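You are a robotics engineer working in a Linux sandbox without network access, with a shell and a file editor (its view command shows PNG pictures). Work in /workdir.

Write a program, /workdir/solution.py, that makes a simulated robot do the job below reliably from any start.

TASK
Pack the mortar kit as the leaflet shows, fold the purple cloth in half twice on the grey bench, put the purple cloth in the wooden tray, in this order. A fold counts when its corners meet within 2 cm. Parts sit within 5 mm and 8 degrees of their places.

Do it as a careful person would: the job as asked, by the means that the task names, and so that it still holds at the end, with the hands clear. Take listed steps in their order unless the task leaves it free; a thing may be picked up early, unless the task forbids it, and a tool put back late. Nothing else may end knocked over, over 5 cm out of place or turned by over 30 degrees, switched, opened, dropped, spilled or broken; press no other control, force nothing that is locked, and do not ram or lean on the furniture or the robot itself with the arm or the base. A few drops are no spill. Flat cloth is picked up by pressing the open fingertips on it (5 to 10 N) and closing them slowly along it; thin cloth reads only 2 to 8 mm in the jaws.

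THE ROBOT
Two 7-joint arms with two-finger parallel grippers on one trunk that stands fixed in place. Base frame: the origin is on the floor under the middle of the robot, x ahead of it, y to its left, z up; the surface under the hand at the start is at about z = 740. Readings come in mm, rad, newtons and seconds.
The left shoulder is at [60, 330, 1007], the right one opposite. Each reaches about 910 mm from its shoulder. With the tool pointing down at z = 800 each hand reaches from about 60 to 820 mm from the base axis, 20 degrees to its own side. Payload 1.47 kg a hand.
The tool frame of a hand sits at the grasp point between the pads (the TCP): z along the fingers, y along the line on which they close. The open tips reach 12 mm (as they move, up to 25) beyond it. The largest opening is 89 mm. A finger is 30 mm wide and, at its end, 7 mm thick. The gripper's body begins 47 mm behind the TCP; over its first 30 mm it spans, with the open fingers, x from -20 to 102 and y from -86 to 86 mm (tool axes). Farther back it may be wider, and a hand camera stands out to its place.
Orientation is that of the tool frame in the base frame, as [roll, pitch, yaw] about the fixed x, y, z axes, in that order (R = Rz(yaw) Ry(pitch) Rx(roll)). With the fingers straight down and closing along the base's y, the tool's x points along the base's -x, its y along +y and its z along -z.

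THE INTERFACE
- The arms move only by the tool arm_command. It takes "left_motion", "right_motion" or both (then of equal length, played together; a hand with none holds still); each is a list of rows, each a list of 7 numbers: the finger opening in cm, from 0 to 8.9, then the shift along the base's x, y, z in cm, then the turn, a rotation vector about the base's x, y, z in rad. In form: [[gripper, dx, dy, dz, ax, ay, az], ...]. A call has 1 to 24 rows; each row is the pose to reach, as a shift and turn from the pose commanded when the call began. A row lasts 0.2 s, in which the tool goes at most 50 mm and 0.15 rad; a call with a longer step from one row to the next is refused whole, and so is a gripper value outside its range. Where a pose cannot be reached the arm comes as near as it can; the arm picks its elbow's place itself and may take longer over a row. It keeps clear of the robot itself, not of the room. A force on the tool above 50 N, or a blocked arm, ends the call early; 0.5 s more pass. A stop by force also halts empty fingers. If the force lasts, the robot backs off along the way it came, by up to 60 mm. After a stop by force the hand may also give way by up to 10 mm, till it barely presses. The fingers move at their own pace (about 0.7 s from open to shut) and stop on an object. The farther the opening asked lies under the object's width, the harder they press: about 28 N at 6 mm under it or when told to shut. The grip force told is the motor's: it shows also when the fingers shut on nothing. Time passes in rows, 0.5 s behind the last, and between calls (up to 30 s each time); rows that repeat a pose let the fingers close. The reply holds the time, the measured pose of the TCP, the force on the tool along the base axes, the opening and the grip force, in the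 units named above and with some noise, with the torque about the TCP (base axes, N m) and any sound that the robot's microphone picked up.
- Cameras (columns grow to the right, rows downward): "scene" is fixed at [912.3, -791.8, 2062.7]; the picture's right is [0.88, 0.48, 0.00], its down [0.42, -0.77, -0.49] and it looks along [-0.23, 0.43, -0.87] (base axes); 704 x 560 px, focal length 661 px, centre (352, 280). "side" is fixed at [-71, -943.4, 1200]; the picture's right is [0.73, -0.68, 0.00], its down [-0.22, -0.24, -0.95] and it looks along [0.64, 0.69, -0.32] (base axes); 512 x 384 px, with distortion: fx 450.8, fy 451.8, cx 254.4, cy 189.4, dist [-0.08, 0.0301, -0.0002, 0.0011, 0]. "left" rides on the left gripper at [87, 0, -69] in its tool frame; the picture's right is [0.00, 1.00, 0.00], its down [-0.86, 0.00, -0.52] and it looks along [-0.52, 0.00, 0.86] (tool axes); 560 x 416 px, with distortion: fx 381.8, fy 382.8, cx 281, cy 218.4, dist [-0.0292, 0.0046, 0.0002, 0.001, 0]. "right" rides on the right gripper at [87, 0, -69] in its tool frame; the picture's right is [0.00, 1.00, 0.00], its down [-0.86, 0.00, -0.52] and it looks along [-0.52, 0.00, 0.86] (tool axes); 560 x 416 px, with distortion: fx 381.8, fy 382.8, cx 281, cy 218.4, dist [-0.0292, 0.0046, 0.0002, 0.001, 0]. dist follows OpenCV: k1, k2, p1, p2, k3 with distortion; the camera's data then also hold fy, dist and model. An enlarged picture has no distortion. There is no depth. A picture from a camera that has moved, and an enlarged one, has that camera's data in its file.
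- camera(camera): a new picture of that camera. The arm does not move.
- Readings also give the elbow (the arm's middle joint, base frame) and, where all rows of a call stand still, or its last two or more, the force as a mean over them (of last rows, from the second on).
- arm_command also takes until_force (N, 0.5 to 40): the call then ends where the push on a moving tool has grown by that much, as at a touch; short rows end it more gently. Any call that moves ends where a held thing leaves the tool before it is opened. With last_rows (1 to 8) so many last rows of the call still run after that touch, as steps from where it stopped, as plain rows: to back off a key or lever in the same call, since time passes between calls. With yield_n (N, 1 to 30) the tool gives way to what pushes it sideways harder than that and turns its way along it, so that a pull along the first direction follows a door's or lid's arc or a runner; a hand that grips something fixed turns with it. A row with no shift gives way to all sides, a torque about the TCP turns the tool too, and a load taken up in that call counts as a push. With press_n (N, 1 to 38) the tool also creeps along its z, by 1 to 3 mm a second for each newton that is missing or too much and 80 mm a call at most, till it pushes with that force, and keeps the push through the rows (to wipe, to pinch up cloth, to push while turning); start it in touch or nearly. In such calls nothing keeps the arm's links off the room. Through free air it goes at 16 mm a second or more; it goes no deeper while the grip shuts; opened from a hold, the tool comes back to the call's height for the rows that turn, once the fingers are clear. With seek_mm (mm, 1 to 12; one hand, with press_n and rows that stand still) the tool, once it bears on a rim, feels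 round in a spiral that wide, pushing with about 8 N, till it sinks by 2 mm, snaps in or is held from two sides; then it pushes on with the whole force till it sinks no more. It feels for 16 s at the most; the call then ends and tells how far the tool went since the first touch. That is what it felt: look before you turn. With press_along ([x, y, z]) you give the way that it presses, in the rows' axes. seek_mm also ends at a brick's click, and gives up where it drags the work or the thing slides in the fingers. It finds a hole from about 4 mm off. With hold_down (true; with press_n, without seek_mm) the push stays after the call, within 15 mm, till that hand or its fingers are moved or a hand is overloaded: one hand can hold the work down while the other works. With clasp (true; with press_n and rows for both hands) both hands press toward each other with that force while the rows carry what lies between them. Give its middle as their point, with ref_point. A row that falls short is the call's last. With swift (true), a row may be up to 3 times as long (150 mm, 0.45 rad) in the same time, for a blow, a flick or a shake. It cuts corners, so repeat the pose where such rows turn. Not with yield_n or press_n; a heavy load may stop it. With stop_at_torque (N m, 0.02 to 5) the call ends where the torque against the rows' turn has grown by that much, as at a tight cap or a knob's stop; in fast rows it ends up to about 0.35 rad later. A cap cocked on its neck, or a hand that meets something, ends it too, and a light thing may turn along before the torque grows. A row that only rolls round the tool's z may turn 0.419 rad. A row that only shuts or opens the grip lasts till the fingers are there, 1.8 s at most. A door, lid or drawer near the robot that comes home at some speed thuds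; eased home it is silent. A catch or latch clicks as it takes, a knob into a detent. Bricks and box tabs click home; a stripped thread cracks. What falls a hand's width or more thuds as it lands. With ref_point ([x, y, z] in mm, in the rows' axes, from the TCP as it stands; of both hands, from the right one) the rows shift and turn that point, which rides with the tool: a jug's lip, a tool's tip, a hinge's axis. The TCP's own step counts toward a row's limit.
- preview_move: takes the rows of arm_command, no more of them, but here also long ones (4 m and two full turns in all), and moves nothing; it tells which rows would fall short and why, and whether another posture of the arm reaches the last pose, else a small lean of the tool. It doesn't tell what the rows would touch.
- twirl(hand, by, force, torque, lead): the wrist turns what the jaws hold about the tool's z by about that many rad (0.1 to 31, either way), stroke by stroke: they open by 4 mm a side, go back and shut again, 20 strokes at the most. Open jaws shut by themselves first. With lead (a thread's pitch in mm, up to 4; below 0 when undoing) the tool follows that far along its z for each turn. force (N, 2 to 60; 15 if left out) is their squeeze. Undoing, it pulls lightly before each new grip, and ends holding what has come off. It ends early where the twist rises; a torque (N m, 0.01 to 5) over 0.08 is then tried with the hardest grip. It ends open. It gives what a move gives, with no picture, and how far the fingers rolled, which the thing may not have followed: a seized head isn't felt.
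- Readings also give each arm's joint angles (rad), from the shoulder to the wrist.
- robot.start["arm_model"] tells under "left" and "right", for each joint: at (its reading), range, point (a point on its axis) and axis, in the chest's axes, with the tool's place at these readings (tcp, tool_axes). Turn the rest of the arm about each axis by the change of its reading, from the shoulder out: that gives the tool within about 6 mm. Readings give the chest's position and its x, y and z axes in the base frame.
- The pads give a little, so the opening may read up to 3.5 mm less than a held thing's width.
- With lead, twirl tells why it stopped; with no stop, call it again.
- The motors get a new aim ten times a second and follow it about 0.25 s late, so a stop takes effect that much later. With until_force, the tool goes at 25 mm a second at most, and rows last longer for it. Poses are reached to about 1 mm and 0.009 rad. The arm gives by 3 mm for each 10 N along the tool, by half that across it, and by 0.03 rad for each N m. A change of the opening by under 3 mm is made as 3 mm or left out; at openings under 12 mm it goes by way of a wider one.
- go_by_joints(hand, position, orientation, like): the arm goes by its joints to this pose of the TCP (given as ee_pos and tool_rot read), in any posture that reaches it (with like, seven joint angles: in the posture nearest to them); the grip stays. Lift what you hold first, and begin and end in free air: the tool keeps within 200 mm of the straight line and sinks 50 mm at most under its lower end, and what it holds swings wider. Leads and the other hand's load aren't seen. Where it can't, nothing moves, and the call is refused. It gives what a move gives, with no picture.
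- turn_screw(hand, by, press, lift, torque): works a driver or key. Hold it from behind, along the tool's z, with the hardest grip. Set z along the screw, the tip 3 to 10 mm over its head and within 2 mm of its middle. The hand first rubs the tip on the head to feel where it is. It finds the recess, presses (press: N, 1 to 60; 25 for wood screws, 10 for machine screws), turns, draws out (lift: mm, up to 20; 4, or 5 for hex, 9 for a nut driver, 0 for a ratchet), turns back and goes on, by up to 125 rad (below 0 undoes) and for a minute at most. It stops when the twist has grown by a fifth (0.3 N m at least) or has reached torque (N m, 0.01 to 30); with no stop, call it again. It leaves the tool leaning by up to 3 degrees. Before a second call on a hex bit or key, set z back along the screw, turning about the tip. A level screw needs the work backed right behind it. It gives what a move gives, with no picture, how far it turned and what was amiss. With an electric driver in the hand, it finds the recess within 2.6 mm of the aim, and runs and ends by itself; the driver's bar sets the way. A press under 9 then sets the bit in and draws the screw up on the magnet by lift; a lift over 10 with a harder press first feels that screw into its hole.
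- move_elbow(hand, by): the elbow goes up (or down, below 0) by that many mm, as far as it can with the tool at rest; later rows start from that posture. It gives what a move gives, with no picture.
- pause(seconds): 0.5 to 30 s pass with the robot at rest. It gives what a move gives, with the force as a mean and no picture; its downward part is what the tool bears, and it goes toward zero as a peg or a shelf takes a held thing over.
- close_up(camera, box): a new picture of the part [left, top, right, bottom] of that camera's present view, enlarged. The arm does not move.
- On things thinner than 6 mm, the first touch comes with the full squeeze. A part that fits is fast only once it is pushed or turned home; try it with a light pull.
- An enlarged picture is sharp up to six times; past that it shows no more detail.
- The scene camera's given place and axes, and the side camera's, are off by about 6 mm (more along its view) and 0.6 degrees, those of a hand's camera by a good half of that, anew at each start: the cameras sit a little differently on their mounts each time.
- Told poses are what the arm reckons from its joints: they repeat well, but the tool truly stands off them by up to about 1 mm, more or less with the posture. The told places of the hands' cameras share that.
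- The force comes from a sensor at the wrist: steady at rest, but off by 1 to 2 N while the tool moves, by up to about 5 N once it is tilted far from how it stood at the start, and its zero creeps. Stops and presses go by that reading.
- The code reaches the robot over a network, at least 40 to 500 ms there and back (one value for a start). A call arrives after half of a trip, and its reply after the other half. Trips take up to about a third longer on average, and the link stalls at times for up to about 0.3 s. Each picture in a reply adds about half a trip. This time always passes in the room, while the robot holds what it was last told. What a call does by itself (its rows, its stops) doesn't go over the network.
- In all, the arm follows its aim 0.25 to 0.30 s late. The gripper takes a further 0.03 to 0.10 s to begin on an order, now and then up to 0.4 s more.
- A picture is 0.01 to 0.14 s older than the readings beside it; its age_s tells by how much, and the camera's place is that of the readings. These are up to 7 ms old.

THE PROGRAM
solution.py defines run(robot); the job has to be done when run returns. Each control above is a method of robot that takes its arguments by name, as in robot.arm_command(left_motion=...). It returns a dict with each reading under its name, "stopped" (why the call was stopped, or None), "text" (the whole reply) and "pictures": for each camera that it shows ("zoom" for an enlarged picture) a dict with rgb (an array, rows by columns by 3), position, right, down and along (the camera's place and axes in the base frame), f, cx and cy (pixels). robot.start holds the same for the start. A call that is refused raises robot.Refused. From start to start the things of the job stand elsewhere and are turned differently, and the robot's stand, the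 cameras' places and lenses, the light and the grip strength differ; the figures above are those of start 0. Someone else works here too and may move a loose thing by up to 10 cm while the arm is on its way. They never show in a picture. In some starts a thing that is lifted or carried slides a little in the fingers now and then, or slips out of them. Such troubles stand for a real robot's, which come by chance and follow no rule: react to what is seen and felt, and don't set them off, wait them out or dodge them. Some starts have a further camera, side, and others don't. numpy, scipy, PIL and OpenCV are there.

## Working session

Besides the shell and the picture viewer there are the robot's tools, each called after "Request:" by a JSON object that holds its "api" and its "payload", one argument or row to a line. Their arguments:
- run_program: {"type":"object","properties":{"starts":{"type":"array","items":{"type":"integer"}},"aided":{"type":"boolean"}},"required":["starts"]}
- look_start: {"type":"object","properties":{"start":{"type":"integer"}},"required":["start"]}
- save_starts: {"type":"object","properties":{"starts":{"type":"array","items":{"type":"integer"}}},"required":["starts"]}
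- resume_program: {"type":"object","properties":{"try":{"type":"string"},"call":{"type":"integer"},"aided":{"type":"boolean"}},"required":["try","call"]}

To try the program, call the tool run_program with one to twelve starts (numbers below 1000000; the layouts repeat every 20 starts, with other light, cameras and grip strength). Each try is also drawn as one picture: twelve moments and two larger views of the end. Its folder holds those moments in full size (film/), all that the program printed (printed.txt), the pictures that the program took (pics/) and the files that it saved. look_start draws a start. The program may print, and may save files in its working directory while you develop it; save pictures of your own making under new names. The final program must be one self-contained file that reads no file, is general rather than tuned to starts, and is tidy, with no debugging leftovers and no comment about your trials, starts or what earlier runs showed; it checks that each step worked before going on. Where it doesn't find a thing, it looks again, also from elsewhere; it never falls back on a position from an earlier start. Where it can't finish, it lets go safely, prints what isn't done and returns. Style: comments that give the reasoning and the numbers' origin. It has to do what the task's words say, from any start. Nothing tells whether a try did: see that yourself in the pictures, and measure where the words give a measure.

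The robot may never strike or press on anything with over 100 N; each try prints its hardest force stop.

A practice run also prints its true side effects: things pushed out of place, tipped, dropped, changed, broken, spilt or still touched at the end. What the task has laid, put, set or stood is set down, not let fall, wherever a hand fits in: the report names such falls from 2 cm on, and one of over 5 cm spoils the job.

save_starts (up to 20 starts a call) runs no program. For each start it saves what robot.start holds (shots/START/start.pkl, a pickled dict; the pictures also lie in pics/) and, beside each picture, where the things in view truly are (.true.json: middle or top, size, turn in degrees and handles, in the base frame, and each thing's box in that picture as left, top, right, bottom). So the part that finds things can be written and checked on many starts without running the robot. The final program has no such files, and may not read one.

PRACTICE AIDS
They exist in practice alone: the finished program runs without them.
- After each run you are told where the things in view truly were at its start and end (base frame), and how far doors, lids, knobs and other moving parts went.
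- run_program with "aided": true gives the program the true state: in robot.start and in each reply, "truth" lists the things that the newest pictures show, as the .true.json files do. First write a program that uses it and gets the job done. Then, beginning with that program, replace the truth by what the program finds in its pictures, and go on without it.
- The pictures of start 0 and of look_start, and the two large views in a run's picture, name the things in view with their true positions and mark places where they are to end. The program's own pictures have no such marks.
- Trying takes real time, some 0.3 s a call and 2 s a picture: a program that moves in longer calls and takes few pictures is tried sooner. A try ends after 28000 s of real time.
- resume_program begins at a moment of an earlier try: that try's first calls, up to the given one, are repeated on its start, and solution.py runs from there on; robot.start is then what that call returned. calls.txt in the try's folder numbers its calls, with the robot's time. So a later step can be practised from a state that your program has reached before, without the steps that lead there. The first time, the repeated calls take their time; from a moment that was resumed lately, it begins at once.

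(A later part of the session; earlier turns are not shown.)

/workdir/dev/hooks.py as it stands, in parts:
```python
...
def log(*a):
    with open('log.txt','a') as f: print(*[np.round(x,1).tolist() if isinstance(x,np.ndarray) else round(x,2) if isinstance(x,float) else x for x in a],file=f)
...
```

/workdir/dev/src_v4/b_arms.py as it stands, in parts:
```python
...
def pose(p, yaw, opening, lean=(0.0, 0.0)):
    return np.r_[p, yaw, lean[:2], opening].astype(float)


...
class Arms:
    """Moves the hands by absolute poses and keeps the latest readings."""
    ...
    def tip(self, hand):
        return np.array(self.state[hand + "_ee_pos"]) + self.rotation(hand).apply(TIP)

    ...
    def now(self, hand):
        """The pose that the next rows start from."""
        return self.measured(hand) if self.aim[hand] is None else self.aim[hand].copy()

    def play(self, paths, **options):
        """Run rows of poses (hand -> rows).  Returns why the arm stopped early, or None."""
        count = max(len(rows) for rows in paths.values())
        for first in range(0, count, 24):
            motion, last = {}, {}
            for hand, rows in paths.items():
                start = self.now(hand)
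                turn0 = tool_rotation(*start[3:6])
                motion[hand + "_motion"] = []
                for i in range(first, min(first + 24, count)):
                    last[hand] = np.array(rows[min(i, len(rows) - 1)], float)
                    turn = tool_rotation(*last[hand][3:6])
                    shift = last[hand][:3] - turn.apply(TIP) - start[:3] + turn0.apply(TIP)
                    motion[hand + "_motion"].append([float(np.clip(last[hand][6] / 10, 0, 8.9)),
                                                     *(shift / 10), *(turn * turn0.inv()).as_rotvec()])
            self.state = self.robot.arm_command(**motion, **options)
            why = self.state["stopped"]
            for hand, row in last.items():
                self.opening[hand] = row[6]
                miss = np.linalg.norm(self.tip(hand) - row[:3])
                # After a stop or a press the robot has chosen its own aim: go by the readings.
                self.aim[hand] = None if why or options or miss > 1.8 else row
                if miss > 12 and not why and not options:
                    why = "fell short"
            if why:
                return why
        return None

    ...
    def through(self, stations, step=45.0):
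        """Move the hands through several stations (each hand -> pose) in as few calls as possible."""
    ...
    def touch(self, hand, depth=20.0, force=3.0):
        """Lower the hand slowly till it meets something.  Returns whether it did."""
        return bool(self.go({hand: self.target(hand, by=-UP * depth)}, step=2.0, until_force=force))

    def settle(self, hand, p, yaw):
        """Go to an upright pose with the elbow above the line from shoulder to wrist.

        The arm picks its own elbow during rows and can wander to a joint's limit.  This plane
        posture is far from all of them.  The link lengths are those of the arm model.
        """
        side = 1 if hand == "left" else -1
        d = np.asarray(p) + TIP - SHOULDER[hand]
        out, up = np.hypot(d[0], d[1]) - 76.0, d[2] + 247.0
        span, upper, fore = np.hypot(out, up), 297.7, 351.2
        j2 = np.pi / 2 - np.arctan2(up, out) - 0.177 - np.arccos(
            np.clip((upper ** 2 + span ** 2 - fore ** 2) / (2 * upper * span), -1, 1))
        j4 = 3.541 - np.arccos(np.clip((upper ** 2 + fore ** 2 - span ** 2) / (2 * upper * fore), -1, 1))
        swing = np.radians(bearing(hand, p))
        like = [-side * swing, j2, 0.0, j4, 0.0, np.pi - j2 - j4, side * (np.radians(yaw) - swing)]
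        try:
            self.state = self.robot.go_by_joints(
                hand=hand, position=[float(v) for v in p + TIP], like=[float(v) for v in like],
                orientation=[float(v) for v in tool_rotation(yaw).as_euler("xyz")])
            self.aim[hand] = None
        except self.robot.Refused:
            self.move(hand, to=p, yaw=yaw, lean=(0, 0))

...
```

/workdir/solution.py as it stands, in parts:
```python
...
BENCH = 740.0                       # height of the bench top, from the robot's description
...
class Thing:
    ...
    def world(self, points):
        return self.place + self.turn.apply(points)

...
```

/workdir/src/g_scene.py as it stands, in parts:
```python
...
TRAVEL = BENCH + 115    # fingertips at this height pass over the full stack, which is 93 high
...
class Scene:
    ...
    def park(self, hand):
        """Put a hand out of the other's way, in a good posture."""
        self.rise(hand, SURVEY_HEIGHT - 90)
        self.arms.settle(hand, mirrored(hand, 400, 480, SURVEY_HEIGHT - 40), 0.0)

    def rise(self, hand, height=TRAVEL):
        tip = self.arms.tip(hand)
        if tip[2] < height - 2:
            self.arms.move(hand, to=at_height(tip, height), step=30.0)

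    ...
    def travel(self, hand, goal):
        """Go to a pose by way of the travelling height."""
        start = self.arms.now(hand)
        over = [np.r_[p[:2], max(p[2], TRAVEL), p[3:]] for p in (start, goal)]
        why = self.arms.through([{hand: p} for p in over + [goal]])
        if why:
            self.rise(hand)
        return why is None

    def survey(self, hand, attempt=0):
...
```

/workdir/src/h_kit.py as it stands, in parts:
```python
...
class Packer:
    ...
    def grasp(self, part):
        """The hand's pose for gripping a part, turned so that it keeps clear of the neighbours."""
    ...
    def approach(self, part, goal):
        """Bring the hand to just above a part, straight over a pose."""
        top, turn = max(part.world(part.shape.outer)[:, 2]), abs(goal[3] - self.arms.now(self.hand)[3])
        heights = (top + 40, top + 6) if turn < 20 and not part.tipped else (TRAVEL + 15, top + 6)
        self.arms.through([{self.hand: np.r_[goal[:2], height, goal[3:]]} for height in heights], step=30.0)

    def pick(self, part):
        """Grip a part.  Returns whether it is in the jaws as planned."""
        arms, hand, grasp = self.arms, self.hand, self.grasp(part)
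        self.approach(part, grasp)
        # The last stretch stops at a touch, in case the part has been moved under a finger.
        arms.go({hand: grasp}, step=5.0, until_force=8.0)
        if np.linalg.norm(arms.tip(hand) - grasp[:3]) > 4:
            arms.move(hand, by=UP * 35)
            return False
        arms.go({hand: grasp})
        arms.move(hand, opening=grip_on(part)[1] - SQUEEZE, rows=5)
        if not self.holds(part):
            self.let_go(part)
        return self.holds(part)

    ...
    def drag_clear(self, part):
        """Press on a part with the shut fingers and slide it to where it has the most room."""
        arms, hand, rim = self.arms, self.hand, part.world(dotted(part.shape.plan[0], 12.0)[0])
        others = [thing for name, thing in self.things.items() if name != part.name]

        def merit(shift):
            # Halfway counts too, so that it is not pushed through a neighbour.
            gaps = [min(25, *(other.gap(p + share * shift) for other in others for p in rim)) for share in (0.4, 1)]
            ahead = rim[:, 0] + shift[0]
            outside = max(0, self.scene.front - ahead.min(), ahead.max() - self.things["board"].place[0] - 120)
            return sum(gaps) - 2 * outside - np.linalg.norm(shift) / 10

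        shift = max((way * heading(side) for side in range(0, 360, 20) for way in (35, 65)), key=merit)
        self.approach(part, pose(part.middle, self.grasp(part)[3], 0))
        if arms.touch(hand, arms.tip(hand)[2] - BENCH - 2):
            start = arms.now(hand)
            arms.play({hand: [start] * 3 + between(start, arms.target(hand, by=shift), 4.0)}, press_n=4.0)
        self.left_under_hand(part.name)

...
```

```bash
cd /workdir && python - <<'E'
import re
def sub(f,a,b):
    s=open(f).read(); assert s.count(a)==1,(f,a,s.count(a)); open(f,'w').write(s.replace(a,b))
sub('src/b_arms.py','''                if miss > 12 and not why and not options:''','''                if miss > 12 and not why and "press_n" not in options:''')
sub('src/b_arms.py','''    def settle(self, hand, p, yaw):''','''    def twisted(self, hand):
        """Whether the elbow has wandered far to one side; the third joint reads 0 when it is upright."""
        return abs(self.state[hand + "_joint angles"][2]) > 1.0

    def settle(self, hand, p, yaw):''')
sub('src/g_scene.py','''        """Go to a pose by way of the travelling height."""
        start = self.arms.now(hand)
        over = [np.r_[p[:2], max(p[2], TRAVEL), p[3:]] for p in (start, goal)]
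        why = self.arms.through([{hand: p} for p in over + [goal]])
        if why:
            self.rise(hand)
        return why is None
''','''        """Go to a pose by way of the travelling height, if need be from a fresh posture."""
        for again in (False, True):
            if again or self.arms.twisted(hand):
                self.park(hand)
            over = [np.r_[p[:2], max(p[2], TRAVEL), p[3:]] for p in (self.arms.now(hand), goal)]
            if not self.arms.through([{hand: p} for p in over + [goal]]):
                return
        self.rise(hand)
''')
sub('src/h_kit.py','''        """Bring the hand to just above a part, straight over a pose."""
        top, turn = max(part.world(part.shape.outer)[:, 2]), abs(goal[3] - self.arms.now(self.hand)[3])
        heights = (top + 40, top + 6) if turn < 20 and not part.tipped else (TRAVEL + 15, top + 6)
        self.arms.through([{self.hand: np.r_[goal[:2], height, goal[3:]]} for height in heights], step=30.0)
''','''        """Bring the hand to just above a part, straight over a pose.  Returns whether it got there."""
        top, turn = max(part.world(part.shape.outer)[:, 2]), abs(goal[3] - self.arms.now(self.hand)[3])
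        if part.tipped or turn > 20:
            self.scene.travel(self.hand, np.r_[goal[:2], TRAVEL + 15, goal[3:]])
        return not self.arms.through([{self.hand: np.r_[goal[:2], top + rise, goal[3:]]} for rise in (40, 6)], 30.0)
''')
sub('src/h_kit.py','''        self.approach(part, grasp)
        # The last''','''        if not self.approach(part, grasp):
            return False
        # The last''')
sub('src/h_kit.py','''        self.approach(part, pose(part.middle, self.grasp(part)[3], 0))
        if arms.touch(hand, arms.tip(hand)[2] - BENCH - 2):
''','''        if self.approach(part, pose(part.middle, self.grasp(part)[3], 0)) and arms.touch(hand, 40.0):
''')
E
grep -n "travel(" src/*.py
cat >> dev/hooks.py <<'E'
_tw=Arms.twisted
def tw_logged(self,h):
    r=_tw(self,h); j=self.state[h+'_joint angles']
    if abs(j[2])>0.5: log('   ELBOW',h,np.array(j),r)
    return r
Arms.twisted=tw_logged
E
cat src/*.py dev/hooks.py dev/drop.py > solution.py; python -m py_compile solution.py
```

```text
src/g_scene.py:59:    def travel(self, hand, goal):
src/h_kit.py:97:                self.scene.travel(self.hand, pose(at_height(board.place + 15 * heading(yaw), TRAVEL), yaw, 89))
src/h_kit.py:156:                self.scene.travel(self.hand, pose(in_reach(self.hand, above), yaw, 89))
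src/h_kit.py:170:            scene.travel(self.hand, pose(above, yaw, 89))
src/h_kit.py:195:            self.scene.travel(self.hand, np.r_[goal[:2], TRAVEL + 15, goal[3:]])
src/i_cloth.py:131:        self.scene.travel("right", pose(above, yaw, 89))
```

```bash
cd /workdir && python - <<'E'
def sub(f,a,b):
    s=open(f).read(); assert s.count(a)==1,(f,a,s.count(a)); open(f,'w').write(s.replace(a,b))
sub('src/h_kit.py','''        if self.approach(part, pose(part.middle, self.grasp(part)[3], 0)) and arms.touch(hand, 40.0):
''','''        over = self.approach(part, pose(part.middle, self.grasp(part)[3], 0))
        if over and arms.touch(hand, arms.tip(hand)[2] - BENCH - 2):
''')
E
cat src/*.py dev/hooks.py dev/drop.py > solution.py; python -m py_compile solution.py
```

```text
(no output)
```

Request:
{"api": "run_program", "payload": {
  "starts": [180,181,182,183,184,185,186,187],
  "aided": true
}}

```text
start 180: the program ran to its end; ended at 882 s after 264 calls; force stops 0; side effects: none; picture: runs/085_start180/film.png
truly, at the start (base frame, mm): brass mortar middle [434.0, 241.0, 762.0], turned 142.0 degrees; cup sieve middle [331.0, 285.0, 754.0], turned 136.0 degrees; knobbed cover middle [491.0, 108.0, 754.0], turned -13.0 degrees; brass pestle middle [478.0, 424.0, 751.0], turned -36.0 degrees; small brush middle [374.0, 84.0, 747.0], turned -93.0 degrees; powder scoop middle [374.0, -205.0, 748.0], turned -124.0 degrees; purple cloth middle [616.0, -169.0, 741.0], its own corners [[457.0, -345.0, 741.0], [739.0, -363.0, 741.0], [767.0, 0.0, 741.0], [484.0, 17.0, 741.0]], 100% lying open; grey bench top [670.0, -150.0, 740.0], turned -90.0 degrees; wipe tray top [593.0, -495.0, 745.0], turned -97.0 degrees; wooden tray middle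 [593.0, -495.0, 755.0], turned -97.0 degrees; kit board middle [637.0, 178.0, 754.0], turned -90.0 degrees
truly, at the end (base frame, mm): brass mortar middle [689.0, 244.0, 774.0], turned 56.0 degrees; cup sieve middle [689.0, 244.0, 797.0], turned -93.0 degrees; knobbed cover middle [466.0, 202.0, 756.0], turned 158.0 degrees; brass pestle middle [691.0, 138.0, 770.0], turned -90.0 degrees; small brush middle [631.0, 169.0, 770.0], turned -91.0 degrees; powder scoop middle [575.0, 162.0, 771.0], turned -91.0 degrees; purple cloth middle [616.0, -169.0, 741.0], its own corners [[457.0, -345.0, 741.0], [739.0, -363.0, 741.0], [767.0, 0.0, 741.0], [484.0, 17.0, 741.0]], 100% lying open; grey bench top [670.0, -150.0, 740.0], turned -90.0 degrees; wipe tray top [593.0, -495.0, 745.0], turned -97.0 degrees; kit board middle [638.0, 178.0, 754.0], turned -91.0 degrees; kit leaflet middle [868.0, 235.0, 873.0], turned -93.0 degrees; wooden tray middle [593.0, -495.0, 755.0], turned -97.0 degrees

start 181: the program ran to its end; ended at 852 s after 254 calls; force stops 0; side effects: none; picture: runs/085_start181/film.png
truly, at the start (base frame, mm): brass mortar middle [526.0, 528.0, 762.0], turned -14.0 degrees; cup sieve middle [450.0, 276.0, 754.0], turned 8.0 degrees; knobbed cover middle [378.0, 105.0, 754.0], turned 73.0 degrees; brass pestle middle [371.0, 436.0, 751.0], turned -60.0 degrees; small brush middle [315.0, 214.0, 747.0], turned 116.0 degrees; powder scoop middle [346.0, -62.0, 748.0], turned -166.0 degrees; purple cloth middle [565.0, -69.0, 741.0], its own corners [[407.0, -245.0, 741.0], [689.0, -263.0, 741.0], [717.0, 100.0, 741.0], [434.0, 117.0, 741.0]], 100% lying open; grey bench top [620.0, -50.0, 740.0], turned -90.0 degrees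; wipe tray top [612.0, -449.0, 745.0], turned -116.0 degrees; kit board middle [587.0, 278.0, 754.0], turned -90.0 degrees
truly, at the end (base frame, mm): brass mortar middle [636.0, 344.0, 774.0], turned -138.0 degrees; cup sieve middle [636.0, 345.0, 797.0], turned -67.0 degrees; knobbed cover middle [468.0, 303.0, 754.0], turned 78.0 degrees; brass pestle middle [640.0, 240.0, 770.0], turned -90.0 degrees; small brush middle [578.0, 270.0, 770.0], turned -90.0 degrees; powder scoop middle [524.0, 260.0, 771.0], turned -90.0 degrees; purple cloth middle [565.0, -69.0, 741.0], its own corners [[407.0, -245.0, 741.0], [689.0, -263.0, 741.0], [717.0, 100.0, 741.0], [434.0, 117.0, 741.0]], 100% lying open; grey bench top [620.0, -50.0, 740.0], turned -90.0 degrees; wipe tray top [612.0, -449.0, 745.0], turned -116.0 degrees; kit board middle [587.0, 278.0, 754.0], turned -90.0 degrees; wooden tray middle [612.0, -449.0, 755.0], turned -116.0 degrees; kit leaflet middle [843.0, 308.0, 873.0], turned -93.0 degrees

start 182: the program ran to its end; ended at 849 s after 270 calls; force stops 0; side effects: none; picture: runs/085_start182/film.png
truly, at the start (base frame, mm): brass mortar middle [296.0, 172.0, 762.0], turned 19.0 degrees; cup sieve middle [429.0, 230.0, 754.0], turned 85.0 degrees; knobbed cover middle [347.0, -221.0, 754.0], turned 115.0 degrees; brass pestle middle [515.0, 376.0, 751.0], turned -141.0 degrees; small brush middle [414.0, 101.0, 747.0], turned 119.0 degrees; powder scoop middle [347.0, -5.0, 748.0], turned -15.0 degrees; purple cloth middle [588.0, -151.0, 741.0], its own corners [[432.0, -329.0, 741.0], [714.0, -343.0, 741.0], [738.0, 19.0, 741.0], [455.0, 33.0, 741.0]], 100% lying open; grey bench top [620.0, -150.0, 740.0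], turned -90.0 degrees; wipe tray top [535.0, -525.0, 745.0], turned -110.0 degrees; kit board middle [587.0, 178.0, 754.0], turned -90.0 degrees
truly, at the end (base frame, mm): brass mortar middle [639.0, 244.0, 774.0], turned -85.0 degrees; cup sieve middle [638.0, 245.0, 797.0], turned 133.0 degrees; knobbed cover middle [582.0, -14.0, 756.0], turned -120.0 degrees; brass pestle middle [641.0, 140.0, 770.0], turned 90.0 degrees; small brush middle [579.0, 170.0, 770.0], turned -90.0 degrees; powder scoop middle [526.0, 159.0, 771.0], turned -91.0 degrees; purple cloth middle [589.0, -151.0, 741.0], its own corners [[432.0, -329.0, 741.0], [714.0, -343.0, 741.0], [738.0, 20.0, 741.0], [456.0, 33.0, 741.0]], 100% lying open; grey bench top [620.0, -150.0, 740.0], turned -90.0 degrees; wipe tray top [535.0, -525.0, 745.0], turned -110.0 degrees; kit board middle [588.0, 178.0, 754.0], turned -90.0 degrees; wooden tray middle [535.0, -525.0, 755.0], turned -110.0 degrees; kit leaflet middle [826.0, 257.0, 873.0], turned -101.0 degrees

start 183: the program ran to its end; ended at 788 s after 248 calls; force stops 0; side effects: none; picture: runs/085_start183/film.png
truly, at the start (base frame, mm): brass mortar middle [375.0, 322.0, 762.0], turned 92.0 degrees; cup sieve middle [344.0, 179.0, 754.0], turned 82.0 degrees; knobbed cover middle [440.0, 198.0, 754.0], turned 95.0 degrees; brass pestle middle [414.0, 492.0, 751.0], turned 23.0 degrees; small brush middle [299.0, 288.0, 747.0], turned -96.0 degrees; powder scoop middle [352.0, -54.0, 748.0], turned 166.0 degrees; purple cloth middle [565.0, -69.0, 741.0], its own corners [[407.0, -245.0, 741.0], [689.0, -263.0, 741.0], [717.0, 100.0, 741.0], [434.0, 117.0, 741.0]], 100% lying open; grey bench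 top [620.0, -50.0, 740.0], turned -90.0 degrees; wipe tray top [592.0, -435.0, 745.0], turned -105.0 degrees; kit board middle [587.0, 278.0, 754.0], turned -90.0 degrees; kit leaflet middle [813.0, 339.0, 873.0], turned -90.0 degrees; wooden tray middle [592.0, -435.0, 755.0], turned -105.0 degrees
truly, at the end (base frame, mm): brass mortar middle [637.0, 344.0, 774.0], turned 93.0 degrees; cup sieve middle [637.0, 345.0, 797.0], turned -112.0 degrees; knobbed cover middle [637.0, 344.0, 818.0], turned 97.0 degrees; brass pestle middle [640.0, 241.0, 770.0], turned -90.0 degrees; small brush middle [579.0, 270.0, 770.0], turned -90.0 degrees; powder scoop middle [525.0, 260.0, 771.0], turned -90.0 degrees; purple cloth middle [565.0, -69.0, 741.0], its own corners [[407.0, -245.0, 741.0], [689.0, -263.0, 741.0], [717.0, 100.0, 741.0], [434.0, 117.0, 741.0]], 100% lying open; grey bench top [620.0, -50.0, 740.0], turned -90.0 degrees; wipe tray top [592.0, -435.0, 745.0], turned -105.0 degrees; kit board middle [587.0, 278.0, 754.0], turned -90.0 degrees; kit leaflet middle [813.0, 339.0, 873.0], turned -90.0 degrees; wooden tray middle [592.0, -435.0, 755.0], turned -105.0 degrees

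start 184: the program ran to its end; ended at 1009 s after 284 calls; force stops 0; side effects: none; picture: runs/085_start184/film.png
truly, at the start (base frame, mm): brass mortar middle [533.0, 458.0, 762.0], turned 109.0 degrees; cup sieve middle [337.0, 235.0, 754.0], turned -91.0 degrees; knobbed cover middle [378.0, 127.0, 754.0], turned -105.0 degrees; brass pestle middle [368.0, 399.0, 751.0], turned 16.0 degrees; small brush middle [279.0, 122.0, 747.0], turned 77.0 degrees; powder scoop middle [337.0, -7.0, 748.0], turned 92.0 degrees; purple cloth middle [531.0, -132.0, 741.0], its own corners [[360.0, -297.0, 741.0], [640.0, -333.0, 741.0], [694.0, 25.0, 741.0], [413.0, 63.0, 741.0]], 100% lying open; grey bench top [570.0, -100.0, 740.0], turned -90.0 degrees; wipe tray top [475.0, -450.0, 745.0], turned -80.0 degrees; kit board middle [537.0, 228.0, 754.0], turned -90.0 degrees; wooden tray middle [475.0, -450.0, 755.0], turned -80.0 degrees; kit leaflet middle [798.0, 249.0, 873.0], turned -86.0 degrees
truly, at the end (base frame, mm): brass mortar middle [587.0, 294.0, 774.0], turned -39.0 degrees; cup sieve middle [587.0, 295.0, 797.0], turned -46.0 degrees; knobbed cover middle [370.0, 224.0, 756.0], turned -76.0 degrees; brass pestle middle [590.0, 190.0, 770.0], turned -90.0 degrees; small brush middle [528.0, 220.0, 770.0], turned -91.0 degrees; powder scoop middle [474.0, 210.0, 771.0], turned -90.0 degrees; purple cloth middle [531.0, -132.0, 741.0], its own corners [[360.0, -297.0, 741.0], [640.0, -333.0, 741.0], [694.0, 25.0, 741.0], [413.0, 63.0, 741.0]], 100% lying open; grey bench top [570.0, -100.0, 740.0], turned -90.0 degrees; wipe tray top [475.0, -450.0, 745.0], turned -80.0 degrees; kit board middle [537.0, 228.0, 754.0],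 turned -90.0 degrees; wooden tray middle [475.0, -450.0, 755.0], turned -80.0 degrees; kit leaflet middle [798.0, 249.0, 873.0], turned -86.0 degrees

start 185: the program ran to its end; ended at 1208 s after 328 calls; force stops 0; side effects: none; picture: runs/085_start185/film.png
truly, at the start (base frame, mm): brass mortar middle [502.0, 554.0, 762.0], turned 138.0 degrees; cup sieve middle [370.0, 390.0, 754.0], turned 82.0 degrees; knobbed cover middle [381.0, 518.0, 754.0], turned -54.0 degrees; brass pestle middle [275.0, 330.0, 751.0], turned -92.0 degrees; small brush middle [412.0, 248.0, 747.0], turned -106.0 degrees; powder scoop middle [337.0, 135.0, 748.0], turned 90.0 degrees; purple cloth middle [591.0, 18.0, 741.0], its own corners [[435.0, -161.0, 741.0], [718.0, -174.0, 741.0], [741.0, 188.0, 741.0], [458.0, 202.0, 741.0]], 100% lying open; grey bench top [620.0, 0.0, 740.0], turned -90.0 degrees; wipe tray top [550.0, -375.0, 745.0], turned -71.0 degrees; kit board middle [587.0, 328.0, 754.0], turned -90.0 degrees; kit leaflet middle [804.0, 410.0, 873.0], turned -85.0 degrees; wooden tray middle [550.0, -375.0, 755.0], turned -71.0 degrees
truly, at the end (base frame, mm): brass mortar middle [637.0, 394.0, 774.0], turned 142.0 degrees; cup sieve middle [637.0, 394.0, 797.0], turned 80.0 degrees; knobbed cover middle [638.0, 394.0, 818.0], turned 115.0 degrees; brass pestle middle [640.0, 290.0, 770.0], turned -90.0 degrees; small brush middle [578.0, 319.0, 770.0], turned -90.0 degrees; powder scoop middle [526.0, 310.0, 771.0], turned -90.0 degrees; purple cloth middle [591.0, 18.0, 741.0], its own corners [[435.0, -161.0, 741.0], [718.0, -174.0, 741.0], [741.0, 188.0, 741.0], [458.0, 202.0, 741.0]], 100% lying open; grey bench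 top [620.0, 0.0, 740.0], turned -90.0 degrees; wipe tray top [550.0, -375.0, 745.0], turned -71.0 degrees; kit board middle [587.0, 328.0, 754.0], turned -90.0 degrees; kit leaflet middle [804.0, 410.0, 873.0], turned -85.0 degrees; wooden tray middle [550.0, -375.0, 755.0], turned -71.0 degrees

start 186: the program ran to its end; ended at 1333 s after 336 calls; force stops 0; side effects: none; picture: runs/085_start186/film.png
truly, at the start (base frame, mm): brass mortar middle [443.0, 528.0, 762.0], turned 106.0 degrees; cup sieve middle [362.0, 335.0, 754.0], turned 52.0 degrees; knobbed cover middle [365.0, 215.0, 754.0], turned 81.0 degrees; brass pestle middle [261.0, 411.0, 751.0], turned 87.0 degrees; small brush middle [271.0, 239.0, 747.0], turned -108.0 degrees; powder scoop middle [305.0, 0.0, 748.0], turned 89.0 degrees; purple cloth middle [527.0, -30.0, 741.0], its own corners [[366.0, -204.0, 741.0], [648.0, -226.0, 741.0], [682.0, 136.0, 741.0], [399.0, 158.0, 741.0]], 100% lying open; grey bench top [570.0, 0.0, 740.0], turned -90.0 degrees; wipe tray top [541.0, -392.0, 745.0], turned -88.0 degrees; kit board middle [537.0, 328.0, 754.0], turned -90.0 degrees; wooden tray middle [541.0, -392.0, 755.0], turned -88.0 degrees
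truly, at the end (base frame, mm): brass mortar middle [587.0, 394.0, 774.0], turned -28.0 degrees; cup sieve middle [587.0, 394.0, 797.0], turned 101.0 degrees; knobbed cover middle [587.0, 393.0, 818.0], turned 48.0 degrees; brass pestle middle [590.0, 289.0, 770.0], turned -90.0 degrees; small brush middle [528.0, 320.0, 770.0], turned -90.0 degrees; powder scoop middle [449.0, 284.0, 776.0], turned -90.0 degrees; purple cloth middle [528.0, -30.0, 741.0], its own corners [[366.0, -204.0, 741.0], [648.0, -226.0, 741.0], [682.0, 136.0, 741.0], [399.0, 157.0, 741.0]], 100% lying open; grey bench top [570.0, 0.0, 740.0], turned -90.0 degrees; wipe tray top [541.0, -392.0, 745.0], turned -88.0 degrees; kit board middle [537.0, 327.0, 754.0], turned -90.0 degrees; wooden tray middle [541.0, -392.0, 755.0], turned -88.0 degrees; kit leaflet middle [786.0, 254.0, 873.0], turned -93.0 degrees

start 187: the program ran to its end; ended at 1246 s after 321 calls; force stops 0; side effects: none; picture: runs/085_start187/film.png
truly, at the start (base frame, mm): brass mortar middle [309.0, 228.0, 762.0], turned 92.0 degrees; cup sieve middle [442.0, 260.0, 754.0], turned 84.0 degrees; knobbed cover middle [431.0, 101.0, 754.0], turned -87.0 degrees; brass pestle middle [437.0, 386.0, 751.0], turned 132.0 degrees; small brush middle [330.0, 129.0, 747.0], turned 37.0 degrees; powder scoop middle [330.0, -78.0, 748.0], turned 135.0 degrees; purple cloth middle [565.0, -119.0, 741.0], its own corners [[406.0, -296.0, 741.0], [689.0, -313.0, 741.0], [717.0, 49.0, 741.0], [434.0, 67.0, 741.0]], 100% lying open; grey bench top [620.0, -100.0, 740.0], turned -90.0 degrees; wipe tray top [501.0, -491.0, 745.0], turned -64.0 degrees; kit board middle [587.0, 228.0, 754.0], turned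 -90.0 degrees; wooden tray middle [501.0, -491.0, 755.0], turned -64.0 degrees; kit leaflet middle [836.0, 179.0, 873.0], turned -87.0 degrees
truly, at the end (base frame, mm): brass mortar middle [637.0, 294.0, 774.0], turned 95.0 degrees; cup sieve middle [568.0, -127.0, 755.0], turned -32.0 degrees; knobbed cover middle [431.0, 101.0, 754.0], turned -87.0 degrees; brass pestle middle [641.0, 190.0, 770.0], turned 90.0 degrees; small brush middle [579.0, 220.0, 770.0], turned -90.0 degrees; powder scoop middle [525.0, 210.0, 771.0], turned -90.0 degrees; purple cloth middle [565.0, -119.0, 741.0], its own corners [[408.0, -294.0, 741.0], [689.0, -312.0, 741.0], [716.0, 48.0, 741.0], [436.0, 66.0, 741.0]], 100% lying open; grey bench top [620.0, -100.0, 740.0], turned -90.0 degrees; wipe tray top [501.0, -491.0, 745.0], turned -64.0 degrees; kit board middle [587.0, 228.0, 754.0], turned -90.0 degrees; wooden tray middle [501.0, -491.0, 755.0], turned -64.0 degrees; kit leaflet middle [836.0, 179.0, 873.0], turned -87.0 degrees
```

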